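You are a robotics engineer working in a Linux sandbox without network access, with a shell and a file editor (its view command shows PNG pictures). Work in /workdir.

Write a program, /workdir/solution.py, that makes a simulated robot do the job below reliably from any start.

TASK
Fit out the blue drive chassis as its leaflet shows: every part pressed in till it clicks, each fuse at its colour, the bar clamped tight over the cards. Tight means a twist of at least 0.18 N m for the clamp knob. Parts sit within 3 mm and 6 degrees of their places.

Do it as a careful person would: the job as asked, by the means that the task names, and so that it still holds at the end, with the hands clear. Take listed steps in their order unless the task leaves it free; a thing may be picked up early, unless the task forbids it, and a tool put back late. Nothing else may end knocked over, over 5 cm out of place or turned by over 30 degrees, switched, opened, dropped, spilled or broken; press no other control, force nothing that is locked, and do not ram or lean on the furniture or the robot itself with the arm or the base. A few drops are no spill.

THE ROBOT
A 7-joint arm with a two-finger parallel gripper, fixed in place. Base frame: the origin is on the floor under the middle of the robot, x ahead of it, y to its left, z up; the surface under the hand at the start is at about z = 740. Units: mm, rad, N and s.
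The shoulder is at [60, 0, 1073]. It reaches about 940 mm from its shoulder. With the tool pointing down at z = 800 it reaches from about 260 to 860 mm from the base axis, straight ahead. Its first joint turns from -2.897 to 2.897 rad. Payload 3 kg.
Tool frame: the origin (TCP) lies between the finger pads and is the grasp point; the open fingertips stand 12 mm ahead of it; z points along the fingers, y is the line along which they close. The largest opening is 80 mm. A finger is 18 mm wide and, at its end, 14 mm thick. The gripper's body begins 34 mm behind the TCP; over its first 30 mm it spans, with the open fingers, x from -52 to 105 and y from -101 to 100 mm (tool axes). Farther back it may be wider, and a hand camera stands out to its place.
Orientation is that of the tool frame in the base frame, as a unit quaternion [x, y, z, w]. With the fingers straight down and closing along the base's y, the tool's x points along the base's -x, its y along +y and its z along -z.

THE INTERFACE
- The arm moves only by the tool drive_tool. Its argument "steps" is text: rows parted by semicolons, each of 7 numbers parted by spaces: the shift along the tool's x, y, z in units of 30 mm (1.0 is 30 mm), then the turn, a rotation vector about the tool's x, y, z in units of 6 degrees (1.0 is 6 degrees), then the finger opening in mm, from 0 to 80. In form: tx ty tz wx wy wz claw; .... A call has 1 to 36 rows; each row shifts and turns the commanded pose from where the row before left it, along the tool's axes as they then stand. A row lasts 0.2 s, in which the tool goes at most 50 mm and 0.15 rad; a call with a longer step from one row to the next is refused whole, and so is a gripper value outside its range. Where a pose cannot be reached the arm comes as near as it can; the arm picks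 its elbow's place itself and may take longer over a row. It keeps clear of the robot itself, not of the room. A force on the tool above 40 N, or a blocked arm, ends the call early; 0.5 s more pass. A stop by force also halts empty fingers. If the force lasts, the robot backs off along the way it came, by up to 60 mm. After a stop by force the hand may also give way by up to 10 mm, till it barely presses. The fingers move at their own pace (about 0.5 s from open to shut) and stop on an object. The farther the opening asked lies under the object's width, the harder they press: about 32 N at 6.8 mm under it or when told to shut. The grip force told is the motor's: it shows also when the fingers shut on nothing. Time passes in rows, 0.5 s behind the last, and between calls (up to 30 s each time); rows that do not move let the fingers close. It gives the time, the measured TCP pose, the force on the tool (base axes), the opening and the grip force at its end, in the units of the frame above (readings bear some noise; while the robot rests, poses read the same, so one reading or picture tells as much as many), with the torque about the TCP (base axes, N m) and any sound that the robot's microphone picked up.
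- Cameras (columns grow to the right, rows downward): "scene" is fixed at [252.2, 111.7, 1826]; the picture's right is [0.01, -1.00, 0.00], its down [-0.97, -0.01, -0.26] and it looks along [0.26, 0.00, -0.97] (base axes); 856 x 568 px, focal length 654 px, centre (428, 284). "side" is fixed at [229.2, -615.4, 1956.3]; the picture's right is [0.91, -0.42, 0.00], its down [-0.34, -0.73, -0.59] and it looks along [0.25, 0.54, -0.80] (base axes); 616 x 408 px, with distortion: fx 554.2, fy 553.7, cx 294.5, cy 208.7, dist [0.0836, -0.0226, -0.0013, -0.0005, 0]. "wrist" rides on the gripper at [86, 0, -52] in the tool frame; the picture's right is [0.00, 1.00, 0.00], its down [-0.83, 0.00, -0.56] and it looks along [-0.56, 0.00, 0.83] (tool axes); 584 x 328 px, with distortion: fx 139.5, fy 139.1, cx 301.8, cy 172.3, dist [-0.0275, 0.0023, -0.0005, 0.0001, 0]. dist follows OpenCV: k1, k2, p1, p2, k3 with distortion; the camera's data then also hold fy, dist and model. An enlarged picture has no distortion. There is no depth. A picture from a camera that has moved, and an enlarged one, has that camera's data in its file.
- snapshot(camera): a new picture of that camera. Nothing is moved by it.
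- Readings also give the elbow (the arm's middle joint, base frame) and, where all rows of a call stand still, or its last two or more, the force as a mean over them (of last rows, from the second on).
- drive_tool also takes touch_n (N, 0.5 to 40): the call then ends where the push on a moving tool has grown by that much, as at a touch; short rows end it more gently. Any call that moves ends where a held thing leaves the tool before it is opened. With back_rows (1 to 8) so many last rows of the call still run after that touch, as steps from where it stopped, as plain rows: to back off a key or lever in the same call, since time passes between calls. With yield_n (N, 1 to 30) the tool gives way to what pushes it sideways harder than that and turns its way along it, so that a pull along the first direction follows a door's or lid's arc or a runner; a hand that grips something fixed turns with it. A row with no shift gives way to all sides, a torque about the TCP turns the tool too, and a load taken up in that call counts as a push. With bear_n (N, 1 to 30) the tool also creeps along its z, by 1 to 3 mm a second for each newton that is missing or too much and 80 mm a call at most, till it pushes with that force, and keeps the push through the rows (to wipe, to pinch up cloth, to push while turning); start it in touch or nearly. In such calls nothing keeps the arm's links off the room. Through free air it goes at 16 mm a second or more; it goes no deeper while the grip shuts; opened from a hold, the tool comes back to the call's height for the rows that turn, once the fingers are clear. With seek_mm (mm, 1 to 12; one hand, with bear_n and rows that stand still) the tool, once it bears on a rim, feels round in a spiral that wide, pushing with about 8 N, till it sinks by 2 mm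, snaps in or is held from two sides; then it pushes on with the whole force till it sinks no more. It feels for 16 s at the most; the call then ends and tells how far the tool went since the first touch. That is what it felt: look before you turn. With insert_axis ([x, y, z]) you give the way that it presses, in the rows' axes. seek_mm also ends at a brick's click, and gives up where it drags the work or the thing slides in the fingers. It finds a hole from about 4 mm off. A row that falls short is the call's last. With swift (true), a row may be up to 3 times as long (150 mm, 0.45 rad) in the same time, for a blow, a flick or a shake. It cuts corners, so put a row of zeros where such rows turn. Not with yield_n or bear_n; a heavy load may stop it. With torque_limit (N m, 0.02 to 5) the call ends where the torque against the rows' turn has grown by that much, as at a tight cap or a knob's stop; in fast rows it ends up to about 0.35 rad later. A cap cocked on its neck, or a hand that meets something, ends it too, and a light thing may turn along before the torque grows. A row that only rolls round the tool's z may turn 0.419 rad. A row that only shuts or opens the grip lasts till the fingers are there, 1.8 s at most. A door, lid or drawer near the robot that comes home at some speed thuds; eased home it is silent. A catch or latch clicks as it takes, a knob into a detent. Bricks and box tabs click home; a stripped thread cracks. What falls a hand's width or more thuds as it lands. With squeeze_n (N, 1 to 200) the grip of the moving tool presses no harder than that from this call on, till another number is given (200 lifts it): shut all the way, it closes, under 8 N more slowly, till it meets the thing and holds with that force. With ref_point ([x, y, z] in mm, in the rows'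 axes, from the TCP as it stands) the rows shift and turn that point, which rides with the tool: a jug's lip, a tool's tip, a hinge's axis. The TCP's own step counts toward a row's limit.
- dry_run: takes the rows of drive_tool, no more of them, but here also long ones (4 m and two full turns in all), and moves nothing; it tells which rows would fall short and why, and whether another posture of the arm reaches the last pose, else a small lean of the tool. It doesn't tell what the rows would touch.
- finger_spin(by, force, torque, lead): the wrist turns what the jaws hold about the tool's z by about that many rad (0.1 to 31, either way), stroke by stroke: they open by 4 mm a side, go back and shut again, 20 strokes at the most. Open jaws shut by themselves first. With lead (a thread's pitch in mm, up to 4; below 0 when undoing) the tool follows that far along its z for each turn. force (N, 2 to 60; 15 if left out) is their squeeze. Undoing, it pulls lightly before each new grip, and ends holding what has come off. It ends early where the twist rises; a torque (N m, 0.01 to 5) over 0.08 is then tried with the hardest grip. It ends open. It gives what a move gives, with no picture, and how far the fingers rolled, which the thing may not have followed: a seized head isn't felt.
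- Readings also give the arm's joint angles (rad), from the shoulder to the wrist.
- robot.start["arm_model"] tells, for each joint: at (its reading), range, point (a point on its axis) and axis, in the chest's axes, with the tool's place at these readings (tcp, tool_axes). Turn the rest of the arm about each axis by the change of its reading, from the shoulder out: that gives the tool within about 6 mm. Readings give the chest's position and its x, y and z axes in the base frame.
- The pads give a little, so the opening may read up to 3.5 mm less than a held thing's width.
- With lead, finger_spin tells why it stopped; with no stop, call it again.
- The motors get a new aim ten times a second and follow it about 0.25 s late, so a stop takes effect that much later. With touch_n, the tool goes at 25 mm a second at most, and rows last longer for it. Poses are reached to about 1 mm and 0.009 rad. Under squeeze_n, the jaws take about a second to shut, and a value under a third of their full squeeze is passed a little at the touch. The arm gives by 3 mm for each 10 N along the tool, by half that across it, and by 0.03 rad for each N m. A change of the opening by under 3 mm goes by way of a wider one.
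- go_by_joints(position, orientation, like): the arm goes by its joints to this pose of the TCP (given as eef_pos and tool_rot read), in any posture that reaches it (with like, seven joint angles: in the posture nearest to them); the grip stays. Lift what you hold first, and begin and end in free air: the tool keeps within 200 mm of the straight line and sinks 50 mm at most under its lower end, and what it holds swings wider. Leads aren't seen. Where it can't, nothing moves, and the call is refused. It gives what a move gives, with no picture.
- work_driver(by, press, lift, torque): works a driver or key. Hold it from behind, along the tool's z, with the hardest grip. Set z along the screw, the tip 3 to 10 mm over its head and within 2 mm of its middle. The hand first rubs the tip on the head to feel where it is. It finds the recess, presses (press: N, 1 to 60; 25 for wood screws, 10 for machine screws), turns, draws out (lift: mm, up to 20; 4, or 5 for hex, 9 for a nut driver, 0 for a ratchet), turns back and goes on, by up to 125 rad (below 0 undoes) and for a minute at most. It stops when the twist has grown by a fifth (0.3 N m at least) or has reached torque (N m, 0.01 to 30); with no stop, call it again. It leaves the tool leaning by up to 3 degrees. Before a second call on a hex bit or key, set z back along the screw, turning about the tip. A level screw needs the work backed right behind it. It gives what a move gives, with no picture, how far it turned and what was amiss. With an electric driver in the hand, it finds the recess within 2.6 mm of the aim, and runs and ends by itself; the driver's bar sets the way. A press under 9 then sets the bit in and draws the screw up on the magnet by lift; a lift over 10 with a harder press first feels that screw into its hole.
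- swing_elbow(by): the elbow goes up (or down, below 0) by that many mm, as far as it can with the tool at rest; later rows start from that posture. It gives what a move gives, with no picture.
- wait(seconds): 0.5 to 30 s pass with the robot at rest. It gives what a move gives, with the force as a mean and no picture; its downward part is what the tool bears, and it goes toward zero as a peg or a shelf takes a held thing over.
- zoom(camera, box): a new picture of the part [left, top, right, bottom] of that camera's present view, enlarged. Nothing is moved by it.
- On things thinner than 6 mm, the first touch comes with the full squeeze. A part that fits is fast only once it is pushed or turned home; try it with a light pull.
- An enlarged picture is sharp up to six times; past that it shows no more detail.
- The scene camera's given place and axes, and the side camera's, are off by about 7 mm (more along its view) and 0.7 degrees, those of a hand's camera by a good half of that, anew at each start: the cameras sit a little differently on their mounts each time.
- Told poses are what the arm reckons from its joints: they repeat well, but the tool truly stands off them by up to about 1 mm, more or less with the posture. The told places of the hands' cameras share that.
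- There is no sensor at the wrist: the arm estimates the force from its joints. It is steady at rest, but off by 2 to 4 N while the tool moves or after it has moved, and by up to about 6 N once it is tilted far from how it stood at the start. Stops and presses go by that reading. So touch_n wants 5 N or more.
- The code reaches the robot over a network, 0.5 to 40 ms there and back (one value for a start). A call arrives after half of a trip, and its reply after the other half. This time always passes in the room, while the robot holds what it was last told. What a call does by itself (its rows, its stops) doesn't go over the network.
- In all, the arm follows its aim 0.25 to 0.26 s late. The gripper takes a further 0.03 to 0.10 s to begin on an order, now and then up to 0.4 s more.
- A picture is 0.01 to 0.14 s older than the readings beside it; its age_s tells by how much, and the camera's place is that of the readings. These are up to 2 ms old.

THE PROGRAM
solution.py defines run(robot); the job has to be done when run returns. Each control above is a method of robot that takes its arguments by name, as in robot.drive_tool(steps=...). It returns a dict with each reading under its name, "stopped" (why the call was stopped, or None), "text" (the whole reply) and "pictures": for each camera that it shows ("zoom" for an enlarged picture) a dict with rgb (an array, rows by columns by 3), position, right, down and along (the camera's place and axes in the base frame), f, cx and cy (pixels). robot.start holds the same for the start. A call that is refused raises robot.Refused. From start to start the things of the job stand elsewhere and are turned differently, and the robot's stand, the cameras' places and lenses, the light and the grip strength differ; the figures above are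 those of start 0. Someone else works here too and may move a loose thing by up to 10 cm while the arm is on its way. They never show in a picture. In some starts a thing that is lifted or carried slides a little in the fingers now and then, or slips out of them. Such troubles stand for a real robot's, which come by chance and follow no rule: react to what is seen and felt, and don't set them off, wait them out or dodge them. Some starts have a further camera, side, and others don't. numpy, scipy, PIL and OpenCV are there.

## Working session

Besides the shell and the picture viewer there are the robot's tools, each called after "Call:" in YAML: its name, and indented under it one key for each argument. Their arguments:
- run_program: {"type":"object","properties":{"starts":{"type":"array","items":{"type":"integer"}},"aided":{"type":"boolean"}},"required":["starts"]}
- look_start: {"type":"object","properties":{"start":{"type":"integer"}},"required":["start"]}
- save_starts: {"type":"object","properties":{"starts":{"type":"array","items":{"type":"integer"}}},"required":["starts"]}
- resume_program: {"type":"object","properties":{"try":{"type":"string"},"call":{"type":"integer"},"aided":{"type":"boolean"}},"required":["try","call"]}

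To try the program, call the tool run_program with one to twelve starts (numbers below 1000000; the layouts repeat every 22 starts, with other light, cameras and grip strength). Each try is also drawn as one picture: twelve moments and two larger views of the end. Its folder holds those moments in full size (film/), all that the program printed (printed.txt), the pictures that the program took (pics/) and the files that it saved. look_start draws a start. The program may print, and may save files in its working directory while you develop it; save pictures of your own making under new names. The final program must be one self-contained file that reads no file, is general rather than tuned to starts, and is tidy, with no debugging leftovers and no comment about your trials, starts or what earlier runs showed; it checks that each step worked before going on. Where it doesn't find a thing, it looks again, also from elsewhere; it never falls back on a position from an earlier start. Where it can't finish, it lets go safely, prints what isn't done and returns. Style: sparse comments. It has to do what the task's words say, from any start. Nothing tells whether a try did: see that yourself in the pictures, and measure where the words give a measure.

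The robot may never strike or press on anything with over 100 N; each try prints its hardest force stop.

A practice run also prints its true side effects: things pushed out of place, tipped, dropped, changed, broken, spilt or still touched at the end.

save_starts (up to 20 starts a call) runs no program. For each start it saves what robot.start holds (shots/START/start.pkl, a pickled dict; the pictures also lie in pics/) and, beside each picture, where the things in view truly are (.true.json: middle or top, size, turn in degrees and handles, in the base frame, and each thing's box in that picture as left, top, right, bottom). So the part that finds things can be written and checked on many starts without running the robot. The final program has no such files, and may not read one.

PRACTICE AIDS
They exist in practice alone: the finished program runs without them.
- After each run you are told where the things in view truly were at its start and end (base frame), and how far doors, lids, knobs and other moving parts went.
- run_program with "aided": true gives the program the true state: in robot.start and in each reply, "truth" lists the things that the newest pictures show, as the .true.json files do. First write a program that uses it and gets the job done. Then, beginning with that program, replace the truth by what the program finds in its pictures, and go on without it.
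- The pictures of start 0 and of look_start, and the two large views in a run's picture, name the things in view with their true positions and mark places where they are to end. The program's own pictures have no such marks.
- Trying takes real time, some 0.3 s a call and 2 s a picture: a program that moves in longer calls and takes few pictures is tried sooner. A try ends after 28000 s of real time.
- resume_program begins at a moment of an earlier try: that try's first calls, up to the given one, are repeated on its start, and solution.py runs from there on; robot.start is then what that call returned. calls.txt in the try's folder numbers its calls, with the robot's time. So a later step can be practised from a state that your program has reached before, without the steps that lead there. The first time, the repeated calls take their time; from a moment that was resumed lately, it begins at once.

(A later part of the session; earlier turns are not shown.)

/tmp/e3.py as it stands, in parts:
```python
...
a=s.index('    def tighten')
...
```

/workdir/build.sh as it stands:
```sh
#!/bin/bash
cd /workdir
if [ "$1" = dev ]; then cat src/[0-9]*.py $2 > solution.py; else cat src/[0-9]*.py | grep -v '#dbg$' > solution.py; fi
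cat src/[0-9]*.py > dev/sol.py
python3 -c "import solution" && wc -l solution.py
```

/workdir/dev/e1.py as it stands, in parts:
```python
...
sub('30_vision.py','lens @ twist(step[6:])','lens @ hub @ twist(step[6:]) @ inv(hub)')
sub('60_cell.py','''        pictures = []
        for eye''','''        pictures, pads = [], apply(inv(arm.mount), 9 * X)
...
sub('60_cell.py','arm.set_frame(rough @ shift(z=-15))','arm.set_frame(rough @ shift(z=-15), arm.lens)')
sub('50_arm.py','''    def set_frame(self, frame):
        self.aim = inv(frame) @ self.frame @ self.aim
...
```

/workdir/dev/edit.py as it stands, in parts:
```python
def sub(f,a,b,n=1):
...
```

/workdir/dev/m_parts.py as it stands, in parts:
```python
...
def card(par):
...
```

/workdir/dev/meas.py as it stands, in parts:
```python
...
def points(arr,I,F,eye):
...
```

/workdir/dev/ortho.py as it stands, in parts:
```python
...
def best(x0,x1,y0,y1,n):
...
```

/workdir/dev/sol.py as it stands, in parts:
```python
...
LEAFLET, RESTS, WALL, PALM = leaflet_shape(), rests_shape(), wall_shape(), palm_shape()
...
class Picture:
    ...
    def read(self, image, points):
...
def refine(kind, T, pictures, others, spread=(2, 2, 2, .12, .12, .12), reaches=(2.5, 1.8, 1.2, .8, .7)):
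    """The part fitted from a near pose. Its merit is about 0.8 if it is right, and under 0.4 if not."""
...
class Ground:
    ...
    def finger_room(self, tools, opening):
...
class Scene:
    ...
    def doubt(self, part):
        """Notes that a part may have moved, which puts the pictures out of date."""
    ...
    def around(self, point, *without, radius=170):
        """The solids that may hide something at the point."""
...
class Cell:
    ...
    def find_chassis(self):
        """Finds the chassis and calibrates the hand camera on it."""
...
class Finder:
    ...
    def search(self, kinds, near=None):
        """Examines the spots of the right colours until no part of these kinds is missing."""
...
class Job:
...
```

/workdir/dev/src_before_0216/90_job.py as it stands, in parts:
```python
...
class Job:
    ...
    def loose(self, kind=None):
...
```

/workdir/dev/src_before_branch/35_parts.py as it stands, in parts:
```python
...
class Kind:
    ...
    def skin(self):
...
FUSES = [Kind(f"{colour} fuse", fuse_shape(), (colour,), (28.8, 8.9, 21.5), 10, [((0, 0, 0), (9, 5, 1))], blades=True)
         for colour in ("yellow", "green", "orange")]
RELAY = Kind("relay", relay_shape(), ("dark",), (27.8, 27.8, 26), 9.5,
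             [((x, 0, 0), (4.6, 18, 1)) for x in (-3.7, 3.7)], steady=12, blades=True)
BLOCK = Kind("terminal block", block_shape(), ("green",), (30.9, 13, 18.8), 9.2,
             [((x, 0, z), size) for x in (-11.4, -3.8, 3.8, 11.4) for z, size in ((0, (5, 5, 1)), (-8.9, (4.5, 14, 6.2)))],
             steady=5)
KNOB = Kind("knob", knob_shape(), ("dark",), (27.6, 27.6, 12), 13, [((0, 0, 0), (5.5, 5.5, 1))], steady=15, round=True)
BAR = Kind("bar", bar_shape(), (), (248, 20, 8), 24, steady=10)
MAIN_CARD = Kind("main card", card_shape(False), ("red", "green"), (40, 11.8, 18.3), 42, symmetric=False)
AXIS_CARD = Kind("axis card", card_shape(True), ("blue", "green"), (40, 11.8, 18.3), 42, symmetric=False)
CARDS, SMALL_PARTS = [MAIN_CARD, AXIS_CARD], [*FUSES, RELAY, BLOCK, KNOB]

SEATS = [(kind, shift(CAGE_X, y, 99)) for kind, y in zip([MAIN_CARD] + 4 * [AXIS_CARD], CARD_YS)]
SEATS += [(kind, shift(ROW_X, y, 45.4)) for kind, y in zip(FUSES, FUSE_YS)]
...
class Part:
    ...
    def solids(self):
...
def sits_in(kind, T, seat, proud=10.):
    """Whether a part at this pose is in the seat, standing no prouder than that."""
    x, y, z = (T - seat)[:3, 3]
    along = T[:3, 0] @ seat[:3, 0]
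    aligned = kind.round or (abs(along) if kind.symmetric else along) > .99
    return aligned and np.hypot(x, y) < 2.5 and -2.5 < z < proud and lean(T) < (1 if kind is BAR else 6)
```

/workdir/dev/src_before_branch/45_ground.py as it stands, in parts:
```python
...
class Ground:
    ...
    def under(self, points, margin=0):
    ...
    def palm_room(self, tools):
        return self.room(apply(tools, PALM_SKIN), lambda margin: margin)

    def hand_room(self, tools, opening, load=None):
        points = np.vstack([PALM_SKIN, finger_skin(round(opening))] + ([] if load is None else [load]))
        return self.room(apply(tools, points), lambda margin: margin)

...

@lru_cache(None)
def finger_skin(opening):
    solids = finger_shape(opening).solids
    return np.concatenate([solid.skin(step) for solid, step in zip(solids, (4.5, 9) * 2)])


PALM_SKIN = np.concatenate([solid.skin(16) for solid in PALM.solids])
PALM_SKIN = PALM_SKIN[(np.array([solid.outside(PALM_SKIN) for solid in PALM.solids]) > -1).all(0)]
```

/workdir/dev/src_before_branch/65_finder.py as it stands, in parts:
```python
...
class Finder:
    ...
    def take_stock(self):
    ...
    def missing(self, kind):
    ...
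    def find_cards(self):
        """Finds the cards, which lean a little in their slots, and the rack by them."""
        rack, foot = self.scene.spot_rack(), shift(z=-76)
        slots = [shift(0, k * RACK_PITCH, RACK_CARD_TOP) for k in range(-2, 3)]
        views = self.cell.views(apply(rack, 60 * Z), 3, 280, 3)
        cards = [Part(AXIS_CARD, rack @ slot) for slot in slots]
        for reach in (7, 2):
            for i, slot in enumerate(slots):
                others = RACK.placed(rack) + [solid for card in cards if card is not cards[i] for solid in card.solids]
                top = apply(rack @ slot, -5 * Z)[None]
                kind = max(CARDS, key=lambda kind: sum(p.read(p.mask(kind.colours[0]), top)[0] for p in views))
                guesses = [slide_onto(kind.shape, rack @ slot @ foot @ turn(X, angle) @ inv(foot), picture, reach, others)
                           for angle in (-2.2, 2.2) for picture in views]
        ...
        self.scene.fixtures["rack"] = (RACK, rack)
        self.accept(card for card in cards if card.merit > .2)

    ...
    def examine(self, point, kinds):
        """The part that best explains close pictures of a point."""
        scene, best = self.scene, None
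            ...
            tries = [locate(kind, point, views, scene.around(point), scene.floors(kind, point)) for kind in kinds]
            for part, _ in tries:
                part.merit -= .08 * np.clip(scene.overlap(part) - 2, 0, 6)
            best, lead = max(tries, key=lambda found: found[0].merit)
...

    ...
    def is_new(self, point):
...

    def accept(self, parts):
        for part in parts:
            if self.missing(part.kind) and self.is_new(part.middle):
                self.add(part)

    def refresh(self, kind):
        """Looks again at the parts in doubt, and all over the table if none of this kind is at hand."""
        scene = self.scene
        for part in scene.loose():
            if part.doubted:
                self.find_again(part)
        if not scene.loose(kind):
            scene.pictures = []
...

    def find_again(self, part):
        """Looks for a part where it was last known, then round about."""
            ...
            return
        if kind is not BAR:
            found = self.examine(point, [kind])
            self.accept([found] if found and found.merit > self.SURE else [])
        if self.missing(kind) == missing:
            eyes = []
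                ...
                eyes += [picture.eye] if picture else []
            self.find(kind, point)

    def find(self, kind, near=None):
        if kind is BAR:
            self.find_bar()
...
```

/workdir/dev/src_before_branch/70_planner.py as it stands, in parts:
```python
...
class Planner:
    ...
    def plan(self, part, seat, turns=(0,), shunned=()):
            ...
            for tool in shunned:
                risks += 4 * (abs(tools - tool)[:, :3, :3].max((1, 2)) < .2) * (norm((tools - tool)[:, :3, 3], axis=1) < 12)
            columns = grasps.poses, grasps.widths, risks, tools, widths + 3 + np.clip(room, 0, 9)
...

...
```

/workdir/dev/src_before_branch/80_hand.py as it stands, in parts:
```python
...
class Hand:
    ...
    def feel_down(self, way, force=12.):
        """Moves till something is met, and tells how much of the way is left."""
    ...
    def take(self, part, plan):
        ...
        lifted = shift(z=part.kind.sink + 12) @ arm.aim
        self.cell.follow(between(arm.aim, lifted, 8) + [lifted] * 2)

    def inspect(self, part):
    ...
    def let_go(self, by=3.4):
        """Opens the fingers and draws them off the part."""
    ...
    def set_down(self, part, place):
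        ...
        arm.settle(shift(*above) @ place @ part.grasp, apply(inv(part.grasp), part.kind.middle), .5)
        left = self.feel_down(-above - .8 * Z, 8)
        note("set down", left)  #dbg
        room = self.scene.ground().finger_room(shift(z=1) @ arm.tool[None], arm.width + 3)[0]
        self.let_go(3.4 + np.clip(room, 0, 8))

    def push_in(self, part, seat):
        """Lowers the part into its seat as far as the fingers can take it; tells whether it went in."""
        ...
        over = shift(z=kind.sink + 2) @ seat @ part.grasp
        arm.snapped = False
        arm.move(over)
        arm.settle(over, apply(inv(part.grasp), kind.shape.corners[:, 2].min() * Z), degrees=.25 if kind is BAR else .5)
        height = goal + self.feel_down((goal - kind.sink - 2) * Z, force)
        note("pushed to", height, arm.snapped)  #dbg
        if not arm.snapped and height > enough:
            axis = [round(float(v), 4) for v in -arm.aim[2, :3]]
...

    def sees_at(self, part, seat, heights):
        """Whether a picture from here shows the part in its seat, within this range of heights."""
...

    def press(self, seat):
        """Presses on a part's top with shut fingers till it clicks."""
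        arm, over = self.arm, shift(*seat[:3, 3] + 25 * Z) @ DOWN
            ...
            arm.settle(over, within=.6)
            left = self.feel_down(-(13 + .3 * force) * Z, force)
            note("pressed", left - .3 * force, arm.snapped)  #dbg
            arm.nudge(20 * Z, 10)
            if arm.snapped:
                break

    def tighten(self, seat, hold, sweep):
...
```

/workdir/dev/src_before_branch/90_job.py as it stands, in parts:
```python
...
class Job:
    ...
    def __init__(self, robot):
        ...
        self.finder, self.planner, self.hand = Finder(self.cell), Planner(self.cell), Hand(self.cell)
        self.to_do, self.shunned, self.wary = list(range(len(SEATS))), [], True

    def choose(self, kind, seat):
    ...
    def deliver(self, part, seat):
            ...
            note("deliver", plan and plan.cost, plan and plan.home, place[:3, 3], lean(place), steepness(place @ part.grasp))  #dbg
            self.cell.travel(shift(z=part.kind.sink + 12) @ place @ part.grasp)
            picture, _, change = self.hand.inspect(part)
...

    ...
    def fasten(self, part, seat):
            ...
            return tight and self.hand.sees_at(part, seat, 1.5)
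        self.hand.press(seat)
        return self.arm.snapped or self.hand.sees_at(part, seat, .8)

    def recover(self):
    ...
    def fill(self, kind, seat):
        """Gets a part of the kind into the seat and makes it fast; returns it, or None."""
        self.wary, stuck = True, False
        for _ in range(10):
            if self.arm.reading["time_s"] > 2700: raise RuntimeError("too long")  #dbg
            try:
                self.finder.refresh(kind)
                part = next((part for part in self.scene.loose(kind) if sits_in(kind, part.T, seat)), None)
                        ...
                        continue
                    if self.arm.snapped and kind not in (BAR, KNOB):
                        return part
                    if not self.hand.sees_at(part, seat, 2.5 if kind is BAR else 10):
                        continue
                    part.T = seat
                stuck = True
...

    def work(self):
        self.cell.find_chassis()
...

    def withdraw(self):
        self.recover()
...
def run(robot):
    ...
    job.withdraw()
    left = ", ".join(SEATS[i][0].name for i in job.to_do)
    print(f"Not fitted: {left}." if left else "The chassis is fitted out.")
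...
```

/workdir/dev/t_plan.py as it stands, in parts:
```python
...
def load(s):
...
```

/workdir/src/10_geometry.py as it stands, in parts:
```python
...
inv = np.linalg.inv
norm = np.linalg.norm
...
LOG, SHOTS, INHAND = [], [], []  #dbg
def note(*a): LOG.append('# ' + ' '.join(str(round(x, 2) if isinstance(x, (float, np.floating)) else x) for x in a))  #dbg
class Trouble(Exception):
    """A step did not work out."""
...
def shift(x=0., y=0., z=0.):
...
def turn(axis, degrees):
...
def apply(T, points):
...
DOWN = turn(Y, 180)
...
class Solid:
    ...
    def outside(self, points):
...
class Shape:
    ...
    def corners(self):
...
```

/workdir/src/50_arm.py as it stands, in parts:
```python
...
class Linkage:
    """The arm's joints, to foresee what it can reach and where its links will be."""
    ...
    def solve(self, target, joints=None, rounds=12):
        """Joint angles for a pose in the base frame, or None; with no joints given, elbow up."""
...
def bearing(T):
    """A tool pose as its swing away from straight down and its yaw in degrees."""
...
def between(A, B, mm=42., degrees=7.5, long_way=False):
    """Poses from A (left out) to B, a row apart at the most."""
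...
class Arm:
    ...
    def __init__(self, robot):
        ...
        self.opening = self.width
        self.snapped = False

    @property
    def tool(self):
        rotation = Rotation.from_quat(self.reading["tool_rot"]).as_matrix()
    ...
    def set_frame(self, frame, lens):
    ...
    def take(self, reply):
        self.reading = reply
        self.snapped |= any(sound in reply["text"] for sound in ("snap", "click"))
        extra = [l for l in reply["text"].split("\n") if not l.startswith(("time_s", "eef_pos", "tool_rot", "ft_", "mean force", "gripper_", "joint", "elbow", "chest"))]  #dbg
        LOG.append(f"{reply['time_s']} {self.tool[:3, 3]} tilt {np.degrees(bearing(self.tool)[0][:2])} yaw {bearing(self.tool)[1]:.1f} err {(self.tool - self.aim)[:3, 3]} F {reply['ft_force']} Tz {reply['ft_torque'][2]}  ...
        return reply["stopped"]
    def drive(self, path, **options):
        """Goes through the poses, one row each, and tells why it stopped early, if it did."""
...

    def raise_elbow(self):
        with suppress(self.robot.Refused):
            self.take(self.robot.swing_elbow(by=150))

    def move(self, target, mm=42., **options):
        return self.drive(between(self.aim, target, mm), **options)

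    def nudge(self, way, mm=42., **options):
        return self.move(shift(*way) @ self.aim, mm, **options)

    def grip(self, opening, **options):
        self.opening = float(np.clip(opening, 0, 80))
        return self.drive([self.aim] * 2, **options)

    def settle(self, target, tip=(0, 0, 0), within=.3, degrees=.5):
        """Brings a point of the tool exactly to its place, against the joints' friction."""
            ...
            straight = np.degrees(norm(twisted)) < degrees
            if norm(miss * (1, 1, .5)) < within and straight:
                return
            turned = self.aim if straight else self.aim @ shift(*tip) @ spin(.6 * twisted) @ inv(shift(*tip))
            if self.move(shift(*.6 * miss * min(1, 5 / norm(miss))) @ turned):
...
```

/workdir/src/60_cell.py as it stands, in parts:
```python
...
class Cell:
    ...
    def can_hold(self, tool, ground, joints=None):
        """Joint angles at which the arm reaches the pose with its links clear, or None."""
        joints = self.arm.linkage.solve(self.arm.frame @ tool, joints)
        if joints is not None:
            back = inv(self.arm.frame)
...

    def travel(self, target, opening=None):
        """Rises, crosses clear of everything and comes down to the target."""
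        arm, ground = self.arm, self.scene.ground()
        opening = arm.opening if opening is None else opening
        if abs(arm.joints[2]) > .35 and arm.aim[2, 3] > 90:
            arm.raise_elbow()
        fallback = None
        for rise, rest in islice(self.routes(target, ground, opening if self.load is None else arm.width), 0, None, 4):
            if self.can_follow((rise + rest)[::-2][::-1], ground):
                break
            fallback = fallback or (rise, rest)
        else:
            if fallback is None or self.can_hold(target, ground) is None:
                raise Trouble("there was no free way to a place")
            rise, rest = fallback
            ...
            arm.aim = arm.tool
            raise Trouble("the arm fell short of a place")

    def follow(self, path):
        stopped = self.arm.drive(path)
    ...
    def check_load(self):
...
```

```bash
cd /workdir; cat > dev/q3.py <<'E'
import sys,re,numpy as np
for run in sys.argv[1:]:
    rows=[]
    for l in open(f'/workdir/runs/{run}/log.txt'):
        m=re.search(r' q \[([^]]*)\]',l)
        if m and not l.startswith('#'):
            p=[float(v) for v in re.search(r'\[([^]]*)\]',l).group(1).split()]
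            rows.append([float(l.split()[0])]+[float(v) for v in m.group(1).split(',')]+p)
    r=np.array(rows); a=abs(r[:,3])
    print(run,len(r),'q3>.35:',(a>.35).mean().round(2),'>.7:',(a>.7).mean().round(3),'>1:',(a>1).mean().round(3),'max',a.max())
    last=-99
    for i in np.flatnonzero(a>.7):
        if r[i,0]-last>25 and r[i,0]<1000: print('   ',r[i,0],r[i,1:5],r[i,8:].round()); last=r[i,0]
E
python3 dev/q3.py 018_start1 018_start9 019_start27 019_start34 019_start42; python3 dev/lg.py 019_start42 844 880 q | cut -c1-210 | grep -v "^#"
```

```text
018_start1 597 q3>.35: 0.23 >.7: 0.003 >1: 0.0 max 0.815
    463.6 [-0.81   0.07   0.815  2.449] [-329.  163.  180.]
018_start9 648 q3>.35: 0.27 >.7: 0.035 >1: 0.032 max 1.765
    97.8 [ 1.145  1.539 -1.665  0.841] [  63. -379.  175.]
    124.2 [ 2.018  1.426 -1.604  1.613] [ -68. -101.  195.]
019_start27 901 q3>.35: 0.17 >.7: 0.036 >1: 0.0 max 0.918
    282.0 [0.314 1.016 0.702 1.192] [-91. 248. 141.]
    649.8 [-0.864  0.969  0.826  1.838] [ -24. -251.   61.]
    693.8 [-0.833  0.935  0.794  1.841] [ -24. -254.   61.]
019_start34 752 q3>.35: 0.39 >.7: 0.177 >1: 0.12 max 2.756
    461.0 [-0.939  0.958  0.841  1.827] [ -23. -215.   61.]
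    527.8 [-1.271  0.649  0.949  2.459] [-266. -231.   37.]
    568.0 [-0.848  0.651  1.002  1.834] [ -16. -161.  206.]
    625.5 [-1.487  0.775  1.016  2.421] [-238. -283.   39.]
    650.6 [-2.571 -0.73   2.286  2.29 ] [-237. -284.   15.]
    680.1 [-2.648 -0.489  2.463  1.972] [ -45. -263.  169.]
    705.9 [-1.681 -0.672  1.873  1.819] [-57.  70. 283.]
    733.6 [-0.426  0.684  0.846  1.864] [-54.  32. 147.]
    768.4 [-0.948  0.368  0.932  2.714] [-284. -101.   59.]
    840.3 [-0.571  0.527  0.778  2.004] [-57. -75. 157.]
    866.5 [-0.775  1.07   0.951  1.606] [  64. -181.   89.]
    967.0 [-1.484  0.806  1.028  2.564] [-240. -199.   47.]
    993.4 [-2.115  0.344  1.852  2.442] [-196. -300.  234.]
019_start42 1094 q3>.35: 0.66 >.7: 0.562 >1: 0.522 max 2.861
    542.1 [ 0.36   0.902 -0.703  1.829] [ -24. -315.   60.]
    790.3 [-1.333  0.471  0.763  2.478] [-240. -269.   56.]
    859.9 [-1.527  0.684  0.984  2.496] [-240. -191.   49.]
    885.8 [-2.421 -0.559  2.337  2.513] [-241. -190.   32.]
    911.8 [-2.1   -0.433  1.998  1.97 ] [-59. -76. 262.]
    943.1 [-1.653  0.852  0.96   2.525] [-240. -191.   36.]
    968.4 [-0.972  0.152  0.757  2.463] [-179. -169.  150.]
    993.8 [-2.819  0.239  2.382  2.789] [-300. -213.  159.]
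844.2 [-56. -101.99 53.88] tilt [0.08 -0.03] yaw 0.4 err [0.53 -0.24 4.42] F [-4.4, 0.7, 8.2] Tz 0.18 w 0.0 18.5 q [-0.37, 0.611, 0.314, 2.023, -0.337, 0.557, 0.173] heard: snap
845.3 [-56.37 -101.98 69.48] tilt [0.19 -0.03] yaw 0.4 err [0.16 -0.23 0.02] F [0.3, 0.0, -2.5] Tz 0.19 w 0.0 18.3 q [-0.38, 0.574, 0.328, 2.033, -0.318, 0.581, 0.161]
847.6 [-56.43 -101.87 99.78] tilt [0.19 -0.03] yaw 0.3 err [0.1 -0.11 -0.76] F [0.0, 0.7, -1.1] Tz 0.07 w 0.0 18.8 q [-0.398, 0.51, 0.353, 2.046, -0.283, 0.632, 0.138]
851.0 [158.15 -272.87 59.66] tilt [16.1 -19.56] yaw 40.6 err [-0.28 0.7 -0.87] F [0.4, 1.7, -1.3] Tz 0.04 w 25.1 0.0 q [-0.586, 1.316, 0.588, 0.874, -0.223, 0.815, -1.047]
851.9 [159.23 -274.08 46.36] tilt [16.1 -19.56] yaw 40.6 err [0.39 -0.17 -0.16] F [-0.2, 0.0, -1.3] Tz 0.2 w 25.1 0.1 q [-0.571, 1.356, 0.583, 0.826, -0.222, 0.82, -1.058]
853.2 [159.2 -273.79 26.96] tilt [16.1 -19.56] yaw 40.6 err [0.19 0.32 0.05] F [0.4, 0.2, -1.0] Tz 0.18 w 25.1 0.1 q [-0.552, 1.408, 0.576, 0.77, -0.218, 0.82, -1.073]
854.3 [159.1 -273.79 26.76] tilt [16.1 -19.56] yaw 40.6 err [0.09 0.32 -0.15] F [0.4, -0.3, -1.0] Tz 0.19 w 12.4 23.0 q [-0.552, 1.408, 0.576, 0.771, -0.218, 0.82, -1.073]
855.9 [159.33 -273.88 47.56] tilt [16.1 -19.56] yaw 40.6 err [0.32 0.24 -0.55] F [0.3, 0.8, -1.6] Tz 0.2 w 12.4 23.0 q [-0.569, 1.353, 0.579, 0.829, -0.216, 0.822, -1.059]
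859.9 [-240.14 -191.43 48.81] tilt [24.62 0.14] yaw 90.3 err [-0.22 -0.13 1.49] F [-0.9, 1.4, -0.1] Tz 0.2 w 12.4 22.9 q [-1.527, 0.684, 0.984, 2.496, -0.41, 0.525, -1.784]
860.7 [-240.35 -191.54 38.31] tilt [24.95 0.45] yaw 90.2 err [-0.48 -0.25 1.05] F [-0.2, 1.6, -0.2] Tz 0.18 w 12.4 22.6 q [-1.496, 0.707, 0.946, 2.482, -0.422, 0.517, -1.782]
861.4 [-240.35 -191.64 38.11] tilt [24.95 0.45] yaw 90.2 err [-0.8 -0.51 1.48] F [-0.1, 1.3, -0.4] Tz 0.17 w 12.4 22.7 q [-1.496, 0.707, 0.944, 2.48, -0.424, 0.517, -1.782]
862.1 [-238.86 -191.74 36.51] tilt [24.95 0.45] yaw 90.2 err [0.38 -0.82 0.39] F [-0.6, 1.2, -1.2] Tz 0.21 w 12.4 23.2 q [-1.489, 0.712, 0.939, 2.475, -0.424, 0.517, -1.78]
862.9 [-239.85 -190.84 37.31] tilt [24.95 0.45] yaw 90.2 err [-0.05 -0.2 0.74] F [0.2, 1.1, -1.1] Tz 0.22 w 12.4 22.8 q [-1.491, 0.709, 0.942, 2.48, -0.424, 0.515, -1.778]
864.0 [-239.77 -190.65 26.21] tilt [24.95 0.45] yaw 90.2 err [0.04 -0. 1.64] F [-0.8, 1.0, -0.5] Tz 0.16 w 12.4 22.8 q [-1.459, 0.73, 0.902, 2.471, -0.443, 0.494, -1.775]
865.1 [-239.77 -190.75 25.91] tilt [24.95 0.49] yaw 90.4 err [0.04 -0.1 1.34] F [-0.7, 0.9, -0.8] Tz 0.16 w 23.5 0.1 q [-1.459, 0.731, 0.902, 2.47, -0.443, 0.496, -1.775]
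866.7 [-239.93 -191.03 50.91] tilt [24.95 0.45] yaw 90.2 err [-0.26 -0.39 1.23] F [-1.0, -0.1, -0.8] Tz 0.03 w 23.5 0.1 q [-1.532, 0.684, 0.993, 2.492, -0.4, 0.541, -1.787]
868.7 [-232.48 -104.34 196.74] tilt [-0.04 0.25] yaw 90.1 err [-0.44 -0.97 0.77] F [0.5, 1.1, -1.3] Tz 0.05 w 79.8 0.1 q [-2.145, 0.335, 2.033, 2.623, -0.459, 0.73, -1.307]
869.7 [-232.38 -104.44 196.74] tilt [-0.04 0.25] yaw 90.1 err [-0.19 -0.73 0.5] F [1.0, 0.1, -1.6] Tz 0.08 w 79.8 0.0 q [-2.232, 0.29, 2.124, 2.628, -0.382, 0.709, -1.363] out of reach, approached as far as the
871.5 [-301.08 -211.84 159.81] tilt [-0.04 0.25] yaw 90.1 err [0.18 -0.85 0.2] F [-0.1, 1.2, -1.5] Tz 0.18 w 79.8 0.0 q [-2.489, 0.37, 2.009, 2.768, -0.595, 0.627, -1.522]
872.5 [-301.08 -211.64 159.61] tilt [-0.04 0.25] yaw 90.1 err [0.12 -0.35 -0.07] F [-0.8, 0.7, -1.1] Tz 0.27 w 79.8 0.0 q [-2.562, 0.326, 2.094, 2.775, -0.517, 0.6, -1.578] out of reach, approached as far as th
875.9 [-260.95 -128.35 160.2] tilt [0.08 0.32] yaw 0.1 err [0.63 -0.3 0.58] F [-0.4, -0.5, -2.1] Tz 0.04 w 79.8 0.0 q [-2.424, 0.209, 2.232, 2.733, -0.311, 0.564, 0.084]
879.8 [-261.05 -128.45 160.2] tilt [0.08 0.32] yaw 0.1 err [0.31 -0.29 0.38] F [-0.3, -0.4, -2.0] Tz 0.04 w 79.8 0.1 q [-2.424, 0.209, 2.232, 2.733, -0.311, 0.564, 0.082] out of reach, approached as far as the 
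```

```bash
cd /workdir/dev; cp -r ../src src_before_fix19; cat > t_q.py <<'E'
from off import *
st=pickle.load(open('/workdir/runs/019_start42/state.pkl','rb'))
s=pickle.load(open('/workdir/shots/20/start.pkl','rb'))
L=Linkage(s); print(st['frame'][:3,3], L.points[1])
for z in (200,250,300):
    print(z,[(x,L.solve(st['frame']@shift(x,0,z)@DOWN)[1].round(2)) for x in range(-260,0,40)])
E
python3 t_q.py; cat edit.py
```

```text
[710.54  75.15 741.97] [  59.8    0.  1073. ]
200 [(-260, np.float64(-0.23)), (-220, np.float64(-0.12)), (-180, np.float64(-0.01)), (-140, np.float64(0.09)), (-100, np.float64(0.19)), (-60, np.float64(0.29)), (-20, np.float64(0.4))]
250 [(-260, np.float64(-0.34)), (-220, np.float64(-0.22)), (-180, np.float64(-0.11)), (-140, np.float64(0.0)), (-100, np.float64(0.11)), (-60, np.float64(0.22)), (-20, np.float64(0.33))]
300 [(-260, np.float64(-0.43)), (-220, np.float64(-0.3)), (-180, np.float64(-0.18)), (-140, np.float64(-0.06)), (-100, np.float64(0.05)), (-60, np.float64(0.16)), (-20, np.float64(0.28))]
def sub(f,a,b,n=1):
    f='/workdir/src/'+f; s=open(f).read(); assert s.count(a)>=1,(f,a); assert n!=1 or s.count(a)==1,(f,a,s.count(a)); open(f,'w').write(s.replace(a,b))
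```

```bash
cd /workdir/dev; cat > e20.py <<'E'
from edit import sub
# arm
sub('50_arm.py','''        self.snapped = False

    @property
    def tool''','''        self.snapped, self.popped = False, False

    @property
    def tool''')
sub('50_arm.py','''        self.snapped |= any(sound in reply["text"] for sound in ("snap", "click"))
''','''        self.snapped |= any(sound in reply["text"] for sound in ("snap", "click"))
        self.popped |= "pop" in reply["text"]
''')
sub('50_arm.py','''    def raise_elbow(self):
        with suppress(self.robot.Refused):
            self.take(self.robot.swing_elbow(by=150))
''','''    def raise_elbow(self):
        if abs(self.joints[2]) > .3:
            with suppress(self.robot.Refused):
                self.take(self.robot.swing_elbow(by=150))

    def turn_shoulder(self):
        """Takes up the usual posture for the present pose; the arm is less exact in its mirror image."""
        goal = self.frame @ self.aim
        like = self.linkage.solve(goal)
        if like is not None:
            with suppress(self.robot.Refused):
                orientation = Rotation.from_matrix(goal[:3, :3]).as_quat().tolist()
                if self.take(self.robot.go_by_joints(position=goal[:3, 3].tolist(), orientation=orientation, like=like.tolist())):
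                    self.aim = self.tool
''')
sub('50_arm.py','''            if norm(miss * (1, 1, .5)) < within and straight:
                return
''','''            if norm(miss * (1, 1, .5)) < within and straight or norm((self.tool - self.aim)[:3, 3]) > 3:
                return
''')
# cell
sub('60_cell.py','''        """Joint angles at which the arm reaches the pose with its links clear, or None."""
        joints = self.arm.linkage.solve(self.arm.frame @ tool, joints)
''','''        """Joint angles at which the arm reaches the pose with its palm and links clear, or None."""
        joints = self.arm.linkage.solve(self.arm.frame @ tool, joints) if ground.clears_palm(tool) else None
''')
sub('60_cell.py','''    def travel(self, target, opening=None):
        """Rises, crosses clear of everything and comes down to the target."""
        arm, ground = self.arm, self.scene.ground()
        opening = arm.opening if opening is None else opening
        if abs(arm.joints[2]) > .35 and arm.aim[2, 3] > 90:
            arm.raise_elbow()
''','''    def travel(self, target, opening=None):
        """Goes to the target, by way of free air if the shoulder has to be turned back."""
        self.cross(target, opening)
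        if abs(self.arm.joints[2]) > 1.3:
            note("mirrored")  #dbg
            self.cross(shift(-140, 0, 290) @ turn(Z, bearing(target)[1]) @ DOWN)
            self.arm.turn_shoulder()
            self.cross(target)

    def cross(self, target, opening=None):
        """Rises, crosses clear of everything and comes down to the target."""
        arm, ground = self.arm, self.scene.ground()
        opening = arm.opening if opening is None else opening
''')
sub('60_cell.py','''            raise Trouble("the arm fell short of a place")
''','''            raise Trouble("the arm fell short of a place")
        arm.raise_elbow()
''')
# ground
sub('45_ground.py','''    def hand_room(self, tools, opening, load=None):''','''    def clears_palm(self, tool):
        """A finer check of one pose, which does not miss thin things such as the studs."""
        points = apply(tool, palm_skin(3))
        return (points[:, 2] - self.under(points, 1)).min() > 1

    def hand_room(self, tools, opening, load=None):''')
sub('45_ground.py','apply(tools, PALM_SKIN)','apply(tools, palm_skin(16))')
sub('45_ground.py','np.vstack([PALM_SKIN,','np.vstack([palm_skin(16),')
sub('45_ground.py','''PALM_SKIN = np.concatenate([solid.skin(16) for solid in PALM.solids])
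PALM_SKIN = PALM_SKIN[(np.array([solid.outside(PALM_SKIN) for solid in PALM.solids]) > -1).all(0)]
''','''@lru_cache(None)
def palm_skin(step):
    points = np.concatenate([solid.skin(step) for solid in PALM.solids[:-1]] + [PALM.solids[-1].skin(16)])
    return points[(np.array([solid.outside(points) for solid in PALM.solids]) > -1).all(0)]
''')
sub('70_planner.py','risks += 4 * (abs(tools - tool)','risks += 8 * (abs(tools - tool)')
sub('35_parts.py','return aligned and np.hypot(x, y) < 2.5 and -2.5 < z < proud','return aligned and np.hypot(x, y) < (4 if kind.round else 2.5) and -6 < z < proud')
# hand
sub('80_hand.py','''        self.cell.follow(between(arm.aim, lifted, 8) + [lifted] * 2)
''','''        stuck = arm.move(lifted, 8, touch_n=20)
        self.cell.check_load()
        if stuck:
            arm.move(self.origin, 8)
            self.let_go()
            raise Trouble(f"the {part.kind.name} would not lift")
        self.cell.follow([lifted] * 2)
''')
sub('80_hand.py','''        arm.snapped = False
        arm.move(over)
        arm.settle(over, apply(inv(part.grasp), kind.shape.corners[:, 2].min() * Z), degrees=.25 if kind is BAR else .5)
        height = goal + self.feel_down((goal - kind.sink - 2) * Z, force)
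''','''        arm.snapped = False
        for station in (shift(z=(arm.aim - over)[2, 3]) @ over, over):
            arm.move(station, 5, touch_n=12)
            arm.settle(station, apply(inv(part.grasp), kind.shape.corners[:, 2].min() * Z), degrees=.25 if kind is BAR else .5)
        height = goal + self.feel_down((goal - kind.sink - 2) * Z, force)
''')
E
python3 e20.py; grep -c pop ../runs/019_start42/log.txt; grep -h -o "heard: [a-z, ]*" ../runs/01[3-9]*/log.txt | sed 's/ stops so far//; s/ stopped in row//' | sort | uniq -c
```

```text
1
      1 heard: pop, pop
     64 heard: snap
     67 heard: snap 
```

```bash
cd /workdir/dev; cat > e21.py <<'E'
from edit import sub
import re
s=open('/workdir/src/80_hand.py').read()
a=s.index('    def push_in'); b=s.index('    def sees_at')
s=s[:a]+'''    def hover(self, part, place):
        """A tool pose over the place, in which the held part and the fingers are clear."""
        tools = np.array([shift(z=part.kind.sink + height) @ place @ part.grasp for height in range(12, 43, 6)])
        return tools[np.argmax(self.scene.ground().finger_room(tools, self.arm.width) >= 3)]

    def push_in(self, part, seat):
        """Lowers the part into its seat as far as the fingers can take it; tells whether it went in."""
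        arm, kind = self.arm, part.kind
        goal, enough, force = {BLOCK: (7, 8.4, 12), BAR: (0, 11, 10), KNOB: (4, 9.5, 8)}.get(kind, (-4, 0, 18))
        over, foot = shift(z=kind.sink + 2) @ seat @ part.grasp, apply(inv(part.grasp), kind.shape.corners[:, 2].min() * Z)
        drop = (over - arm.aim)[2, 3] * Z
        arm.snapped = False
        arm.move(shift(*-drop) @ over)
        arm.settle(shift(*-drop) @ over, foot, .5)
        if self.feel_down(drop) < 2:
            arm.settle(over, foot, degrees=.25 if kind is BAR else .5)
            self.feel_down((goal - kind.sink - 2) * Z, force)
        height = (arm.tool @ inv(part.grasp) - seat)[2, 3]
        note("pushed to", height, arm.snapped)  #dbg
        if not arm.snapped and height > enough:
            axis = [round(float(v), 4) for v in -arm.aim[2, :3]]
            arm.drive([arm.aim] * 2, bear_n=25 if force > 12 else 10, seek_mm=3, insert_axis=axis)
            arm.aim = arm.tool
            self.cell.check_load()
            height = (arm.tool @ inv(part.grasp) - seat)[2, 3]
            note("sought to", height, arm.snapped)  #dbg
        return arm.snapped or height < max(enough, 4)

'''+s[b:]
open('/workdir/src/80_hand.py','w').write(s)
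sub('80_hand.py','''        """Presses on a part's top with shut fingers till it clicks."""''','''        """Presses on a part's top with shut fingers till it clicks; tells whether it is then at its level."""''')
sub('80_hand.py','''            left = self.feel_down(-(13 + .3 * force) * Z, force)
            note("pressed", left - .3 * force, arm.snapped)  #dbg
            arm.nudge(20 * Z, 10)
            if arm.snapped:
                break
''','''            height = self.feel_down(-(13 + .3 * force) * Z, force) - .3 * force
            note("pressed", height, arm.snapped)  #dbg
            arm.nudge(20 * Z, 10)
            if arm.snapped:
                return True
        return -5 < height < 2.5
''')
sub('80_hand.py','''        left = self.feel_down(-above - .8 * Z, 8)
        note("set down", left)  #dbg
''','''        self.feel_down(-above - .8 * Z, 8)
''')
# job
sub('90_job.py','self.cell.travel(shift(z=part.kind.sink + 12) @ place @ part.grasp)','self.cell.travel(self.hand.hover(part, place))')
sub('90_job.py','''        self.hand.press(seat)
        return self.arm.snapped or self.hand.sees_at(part, seat, .8)
''','''        return self.hand.press(seat) and (self.arm.snapped or self.hand.sees_at(part, seat, 2))
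''')
sub('90_job.py','''                    if self.arm.snapped and kind not in (BAR, KNOB):
                        return part
                    if not self.hand.sees_at(part, seat, 2.5 if kind is BAR else 10):
                        continue
''','''                    if kind in CLICKING and self.arm.snapped:
                        return part
                    if kind not in CLICKING and not self.hand.sees_at(part, seat, 2.5 if kind is BAR else 10):
                        continue
''')
sub('35_parts.py','''CARDS, SMALL_PARTS = [MAIN_CARD, AXIS_CARD], [*FUSES, RELAY, BLOCK, KNOB]
''','''CARDS, SMALL_PARTS = [MAIN_CARD, AXIS_CARD], [*FUSES, RELAY, BLOCK, KNOB]
CLICKING = [*CARDS, *FUSES, RELAY, BLOCK]
''')
sub('90_job.py','for _ in range(10):','for _ in range(14):')
sub('90_job.py','self.finder.refresh(kind)','self.finder.refresh(kind, seat)')
sub('90_job.py','''        self.to_do, self.shunned, self.wary = list(range(len(SEATS))), [], True
''','''        self.done, self.shunned, self.wary = {}, [], True

    def to_do(self, kinds):
        return [i for i, (kind, _) in enumerate(SEATS) if kind in kinds and i not in self.done]
''')
s=open('/workdir/src/90_job.py').read()
a=s.index('    def work('); b=s.index('    def withdraw')
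s=s[:a]+'''    def complete(self, i):
        part = self.fill(*SEATS[i])
        if part:
            part.T, part.fitted, part.doubted = SEATS[i][1], True, False
            self.done[i] = part
            note("DONE", part.kind.name, time.process_time())  #dbg

    def mend(self):
        """After a part was heard to pop out, presses all of them home again."""
        self.arm.popped = False
        for i, part in list(self.done.items()):
            with suppress(Trouble):
                if part.kind in CLICKING and (part.kind not in CARDS or self.to_do([BAR])) and not self.hand.press(part.T):
                    self.done.pop(i).fitted = False
                    self.scene.doubt(part)
                    self.complete(i)

    def work(self):
        self.cell.find_chassis()
        self.finder.take_stock()
        for stage, needs in ((CLICKING, []), ([BAR], CARDS), ([KNOB], [BAR])):
            for i in 2 * self.to_do(stage):
                if i not in self.done and not self.to_do(needs):
                    self.complete(i)
                for _ in range(3):
                    if self.arm.popped:
                        self.mend()

'''+s[b:]
s=s.replace('for i in job.to_do)','for i in job.to_do(CLICKING + [BAR, KNOB]))')
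open('/workdir/src/90_job.py','w').write(s)
# finder
sub('65_finder.py','''            for part, _ in tries:
''','''            tries += [(refine(best.kind, best.T, views, scene.around(point)), 0)] if best else []
            for part, _ in tries:
''')
sub('65_finder.py','''    def refresh(self, kind):
        """Looks again at the parts in doubt, and all over the table if none of this kind is at hand."""
        scene = self.scene
        for part in scene.loose():
            if part.doubted:
                self.find_again(part)
''','''    def refresh(self, kind, seat):
        """Looks again at the parts in doubt, in the seat for lost ones, and all over if none of the kind is at hand."""
        scene = self.scene
        for part in scene.loose():
            if part.doubted:
                self.find_again(part)
        lost = [other for other in SMALL_PARTS if self.missing(other)]
        if lost and kind in CLICKING:
            self.accept([self.examine(apply(seat, kind.middle), lost)], self.LIKELY)
''')
sub('65_finder.py','''    def accept(self, parts):
        for part in parts:
            if self.missing(part.kind) and self.is_new(part.middle):
''','''    def accept(self, parts, least=0.):
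        for part in parts:
            if part and part.merit > least and self.missing(part.kind) and self.is_new(part.middle):
''')
sub('65_finder.py','self.accept(card for card in cards if card.merit > .2)','self.accept(cards, .2)')
sub('65_finder.py','''        if kind is not BAR:
            found = self.examine(point, [kind])
            self.accept([found] if found and found.merit > self.SURE else [])
''','''        found = kind is not BAR and self.examine(point, [kind])
        self.accept([found], self.SURE)
''')
sub('65_finder.py','''            self.find(kind, point)

''','''            self.find(kind, point)
            self.accept([found], self.LIKELY)

''')
E
python3 e21.py; cd ..; ./build.sh dev; python3 dev/lg.py 019_start42 660 745 a | cut -c1-200
```

```text
2411 solution.py
661.6 [-58.9 32.5 91.6] tilt [-0.1 -4.2] yaw -0.0 err [-0.7 -0.2 -0.0] F [0.2, -0.3, -2.1] Tz 0.1 w 31.5 0.0
664.3 [7.9 -175.7 76.5] tilt [-3.1 -8.6] yaw 41.4 err [-0.0 -0.6 -0.1] F [-0.6, 0.6, -1.1] Tz 0.1 w 31.5 0.0
# sight 118 relay [1.18 0.18 -0.03 0.22 -0.34 0.23] 130 0.61
665.2 [7.0 -176.2 62.9] tilt [-3.6 -8.6] yaw 41.8 err [-0.1 -0.1 0.1] F [-1.0, 0.3, -2.2] Tz 0.2 w 31.5 0.1
666.9 [7.9 -177.6 50.8] tilt [-3.3 -8.5] yaw 41.9 err [-1.5 1.0 12.7] F [-1.5, 0.8, -0.8] Tz 0.3 w 31.5 0.0 stopped in row 6: the force on the tool changed by as much as was asked; the commanded pose 
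667.9 [8.1 -178.1 50.8] tilt [-3.3 -8.5] yaw 41.9 err [-1.3 0.5 12.7] F [-1.3, 0.6, 0.3] Tz 0.2 w 31.5 0.0 stopped in row 3: the force on the tool changed by as much as was asked; the commanded pose n
669.0 [8.2 -178.2 50.2] tilt [-3.3 -8.5] yaw 41.9 err [-1.2 0.4 12.1] F [-0.5, 0.7, -2.2] Tz 0.2 w 31.5 0.0 stopped in row 3: the force on the tool changed by as much as was asked; the commanded pose 
670.0 [8.1 -178.0 50.2] tilt [-3.4 -8.6] yaw 41.8 err [-0.2 -0.6 0.0] F [-1.0, -1.7, -2.3] Tz 0.2 w 31.1 0.1
671.5 [5.9 -175. 85.0] tilt [-3.3 -8.5] yaw 41.8 err [-0.1 -0.2 0.0] F [-0.5, -0.1, -2.1] Tz 0.2 w 31.5 0.1
# TROUBLE the fingers did not get hold of the relay
672.5 [5.7 -174.8 104.7] tilt [-3.3 -8.5] yaw 41.8 err [-0.3 -0.1 -0.2] F [-0.1, 0.2, -0.9] Tz 0.1 w 31.5 0.1
674.2 [101.0 -129.5 204.5] tilt [-0.0 0.0] yaw 30.2 err [-0.5 -0.0 0.5] F [0.7, -0.7, -1.5] Tz 0.2 w 80.0 0.1
676.1 [-13.6 -191.4 167.8] tilt [-0.1 0.0] yaw 30.2 err [-0.4 0.2 0.2] F [1.2, 1.2, -1.2] Tz 0.1 w 80.0 0.0
678.9 [31.7 -107.4 168.0] tilt [0.1 0.0] yaw -30.0 err [0.2 0.4 0.3] F [0.1, -0.3, -1.1] Tz 0.1 w 80.0 0.1
# examine [19.56 -171.79 26.79] [('relay', 0.87, 0.09)] [119, 121, 120]
# found relay [20. -173.07 24.61] up [-0.17 -0.2 0.97] yaw 40.26 merit 0.87
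# plan relay [20. -173.07 24.61] cost 15.15 home True tilt 15.0 opening 36.9 [-14.32 0. 1.8]
687.2 [9.3 -182.5 72.9] tilt [9.8 -11.2] yaw 41.2 err [0.0 0. -0.2] F [0.1, -0.5, -1.4] Tz 0.1 w 37.3 0.1
# sight 122 relay [0.24 0.24 0.47 0.37 -0.06 1.1] 129 0.82
688.0 [9.6 -182.7 59.8] tilt [10.4 -10.7] yaw 42.2 err [0.1 -0.4 0.2] F [-1.7, -0.3, -2.0] Tz 0.1 w 37.3 0.0
689.3 [10.2 -183.1 43.9] tilt [10.7 -10.9] yaw 42.2 err [0.7 -0.8 4.1] F [-1.2, -0.7, 6.4] Tz 0.2 w 37.3 0.1
690.3 [10.2 -183.1 43.9] tilt [10.6 -10.8] yaw 42.1 err [0.7 -0.8 4.1] F [-1.1, -0.8, 6.4] Tz 0.2 w 37.3 0.1
691.6 [8.9 -181.7 69.6] tilt [10.4 -10.7] yaw 42.1 err [-0.6 0.5 0.0] F [0.8, 0.2, -2.2] Tz 0.1 w 37.3 0.1
# TROUBLE the fingers did not get hold of the relay
692.4 [8.8 -182.6 89.1] tilt [10.3 -10.6] yaw 42.1 err [-0.6 -0.3 -0.4] F [-0.6, -0.4, -1.5] Tz 0.1 w 37.3 0.0
694.2 [101.4 -130.4 201.9] tilt [-0.1 0.1] yaw 30.1 err [-0.5 0.3 0.1] F [0.0, 0.0, -1.1] Tz 0.1 w 79.8 0.1
696.0 [-13.0 -192.9 165.7] tilt [-0.1 0.0] yaw 30.1 err [-0.3 -0.0 0.2] F [-0.4, 0.2, -1.5] Tz 0.1 w 79.8 0.1
698.9 [31.6 -109.1 165.3] tilt [-0.2 -0.1] yaw -30.0 err [-0.2 0.0 -0.1] F [-0.4, 0.5, -2.0] Tz 0.1 w 79.8 0.0
# examine [20. -173.07 24.61] [('relay', 0.87, 0.1)] [123, 125, 124]
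# found relay [19.89 -173.11 24.79] up [0.17 0.2 0.97] yaw -139.79 merit 0.87
# plan relay [19.89 -173.11 24.79] cost 15.29 home True tilt 11.47 opening 31.8 [11.24 0. -6.86]
706.7 [6.9 -174.6 77.3] tilt [-8.3 -8.0] yaw 42.2 err [-0.3 -0.5 0.1] F [0.1, 0.7, -1.9] Tz 0.1 w 31.7 0.3
# sight 126 relay [-0.59 -0.19 0.1 0.26 0.41 0.5] 126 0.93
707.5 [7.9 -173.6 63.0] tilt [-8.1 -8.1] yaw 42.6 err [0.3 0.0 -0.0] F [-0.1, -0.3, -1.5] Tz 0.2 w 31.7 0.1
709.0 [9.9 -175.9 53.0] tilt [-8.1 -8.1] yaw 42.6 err [-1.8 2.3 20.5] F [-0.1, -0.4, 0.2] Tz 0.2 w 31.7 0.0 stopped in row 5: the force on the tool changed by as much as was asked; the commanded pose 
710.2 [9.8 -176.0 53.0] tilt [-8.1 -8.1] yaw 42.6 err [-1.9 2.2 20.5] F [0.7, 0.4, 0.5] Tz 0.2 w 31.7 0.1 stopped in row 3: the force on the tool changed by as much as was asked; the commanded pose no
711.3 [9.0 -175.4 53.0] tilt [-8.1 -7.9] yaw 42.6 err [-2.7 2.8 20.5] F [-1.3, -0.4, 0.4] Tz 0.2 w 32.0 0.3 stopped in row 3: the force on the tool changed by as much as was asked; the commanded pose 
712.2 [9.4 -175.8 53.2] tilt [-8.1 -8.1] yaw 42.6 err [0.4 -0.6 0.2] F [-0.1, -0.5, -1.6] Tz 0.2 w 32.0 0.3
714.0 [5.3 -170.8 93.1] tilt [-8.1 -8.1] yaw 42.6 err [0.4 -0.3 -0.4] F [-0.5, -0.3, -2.3] Tz 0.2 w 31.7 0.1
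# TROUBLE the fingers did not get hold of the relay
714.9 [5.3 -171.1 112.8] tilt [-8.1 -8.1] yaw 42.6 err [0.4 -0.6 -0.7] F [0.0, 0.4, -2.2] Tz 0.1 w 31.7 0.0
716.6 [102.2 -130.6 201.4] tilt [-0.2 0.0] yaw 30.1 err [0.3 0.1 -0.5] F [0.5, 0.8, -0.9] Tz 0.0 w 80.0 0.1
718.4 [-12.8 -192.9 165.3] tilt [-0.2 0.0] yaw 30.1 err [-0.0 0.0 -0.2] F [0.5, 0.4, -1.7] Tz 0.1 w 80.0 0.1
721.3 [32.2 -109.3 165.8] tilt [-0.0 0.2] yaw -30.0 err [0.4 -0.1 0.1] F [-0.5, 0.6, -0.7] Tz 0.1 w 80.0 0.1
# examine [19.89 -173.11 24.79] [('relay', 0.88, 0.09)] [127, 129, 128]
# found relay [19.9 -173. 24.53] up [-0.17 -0.2 0.97] yaw 40.19 merit 0.88
# plan relay [19.9 -173. 24.53] cost 18.28 home False tilt 10.0 opening 38.18 [-0. -11.58 -4.89]
727.8 [27.4 -182.0 72.5] tilt [7.6 6.3] yaw -49.0 err [-0.1 -0.2 -0.0] F [1.5, 1.3, -1.1] Tz 0.2 w 38.4 0.0
# sight 130 relay [-0.61 0.3 0.01 0.27 0.04 -0.01] 122 0.74
728.6 [27.5 -181.6 58.6] tilt [7.7 6.5] yaw -49.0 err [0.7 0.2 0.0] F [2.0, -0.2, -1.2] Tz 0.3 w 38.4 0.0
730.4 [26.8 -181.7 32.8] tilt [7.7 6.5] yaw -49.0 err [0.0 0.1 0.1] F [0.7, 0.1, -1.1] Tz 0.2 w 38.4 0.1
731.5 [27.5 -181.8 35.8] tilt [7.5 6.5] yaw -49.0 err [0.7 0.0 3.1] F [0.8, 1.2, 3.3] Tz 0.1 w 28.1 22.7
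733.0 [27.1 -181.7 54.5] tilt [7.7 6.5] yaw -49.0 err [0.3 0.1 0.3] F [0.8, 0.5, -2.6] Tz 0.2 w 27.8 23.3
# in hand 131 relay [-0.1 0.29 0.53 -0.04 -0.66 0.03] merit 0.36 moved 0.94
734.8 [27.5 -181.8 48.] tilt [7.6 6.4] yaw -49.0 err [0.0 0.0 0.7] F [1.0, 0.6, -2.4] Tz 0.3 w 27.8 23.1
735.9 [27.4 -182.1 35.8] tilt [7.7 6.5] yaw -49.0 err [-0.1 -0.3 0.8] F [0.8, -0.1, -0.9] Tz 0.3 w 27.8 23.2
# set down 0.8
737.0 [27.4 -182.0 35.8] tilt [7.7 6.5] yaw -49.0 err [-0.1 -0.2 0.8] F [0.2, 0.1, -1.7] Tz 0.3 w 35.9 0.0
738.4 [27.4 -182.2 58.] tilt [7.6 6.6] yaw -49.0 err [-0.0 -0.3 0.3] F [0.5, 0.8, -1.7] Tz 0.2 w 35.9 0.0
# TROUBLE the relay did not sit in the fingers as expected
739.3 [27.9 -182.2 78.6] tilt [7.6 6.4] yaw -49.0 err [0.4 -0.3 0.9] F [-0.5, 0.2, -0.5] Tz 0.1 w 35.9 0.0
741.0 [69.3 -247.8 201.2] tilt [0.0 0.0] yaw -59.9 err [0.1 -0.0 0.1] F [0.0, 0.0, -1.4] Tz 0.2 w 80.0 0.1
742.9 [-45.1 -185.8 164.8] tilt [0.0 0.0] yaw -59.9 err [0.3 -0.1 0.0] F [0.7, -0.1, -0.4] Tz 0.2 w 80.0 0.1
744.9 [81.0 -150.6 164.9] tilt [-0.1 -0.1] yaw -90.2 err [-0.1 0.6 0.1] F [-0.4, -0.2, -2.4] Tz 0.2 w 80.0 0.1
# examine [19.87 -172.91 23.91] [('relay', 0.81, 0.13)] [132, 133, 134]
# found relay [20.29 -172.54 25.51] up [0.19 0.2 0.96] yaw -138.87 merit 0.81
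# plan relay [20.29 -172.54 25.51] cost 19.33 home True tilt 15.0 opening 36.88 [14.32 0. 1.8]
```

```bash
cd /workdir; cat > dev/x_mirror.py <<'E'


def run(robot):
    job = Job(robot); arm = job.arm; cell = job.cell
    arm.set_frame(shift(710, 75, 742), arm.lens)
    try:
        for yaw, tgt in ((0, (-57, 0, 190)), (90, (-240, -190, 150)), (-60, (-200, 200, 160))):
            cell.cross(shift(-140, 0, 290) @ turn(Z, yaw) @ DOWN)
            q = arm.joints.copy(); q[0] -= 2.5; q[2] += 2.5; q[1] *= -1
            goal = arm.frame @ shift(-120, 0, 270) @ turn(Z, yaw) @ DOWN
            arm.take(robot.go_by_joints(position=goal[:3, 3].tolist(), orientation=Rotation.from_matrix(goal[:3, :3]).as_quat().tolist(), like=q.tolist()))
            arm.aim = inv(arm.frame) @ goal
            note("now travel")
            cell.travel(shift(*tgt) @ turn(Z, yaw) @ DOWN)
            note("arrived")
    except Exception: traceback.print_exc()
    print("\n".join(LOG))
E
./build.sh dev dev/x_mirror.py
```

```text
2428 solution.py
```

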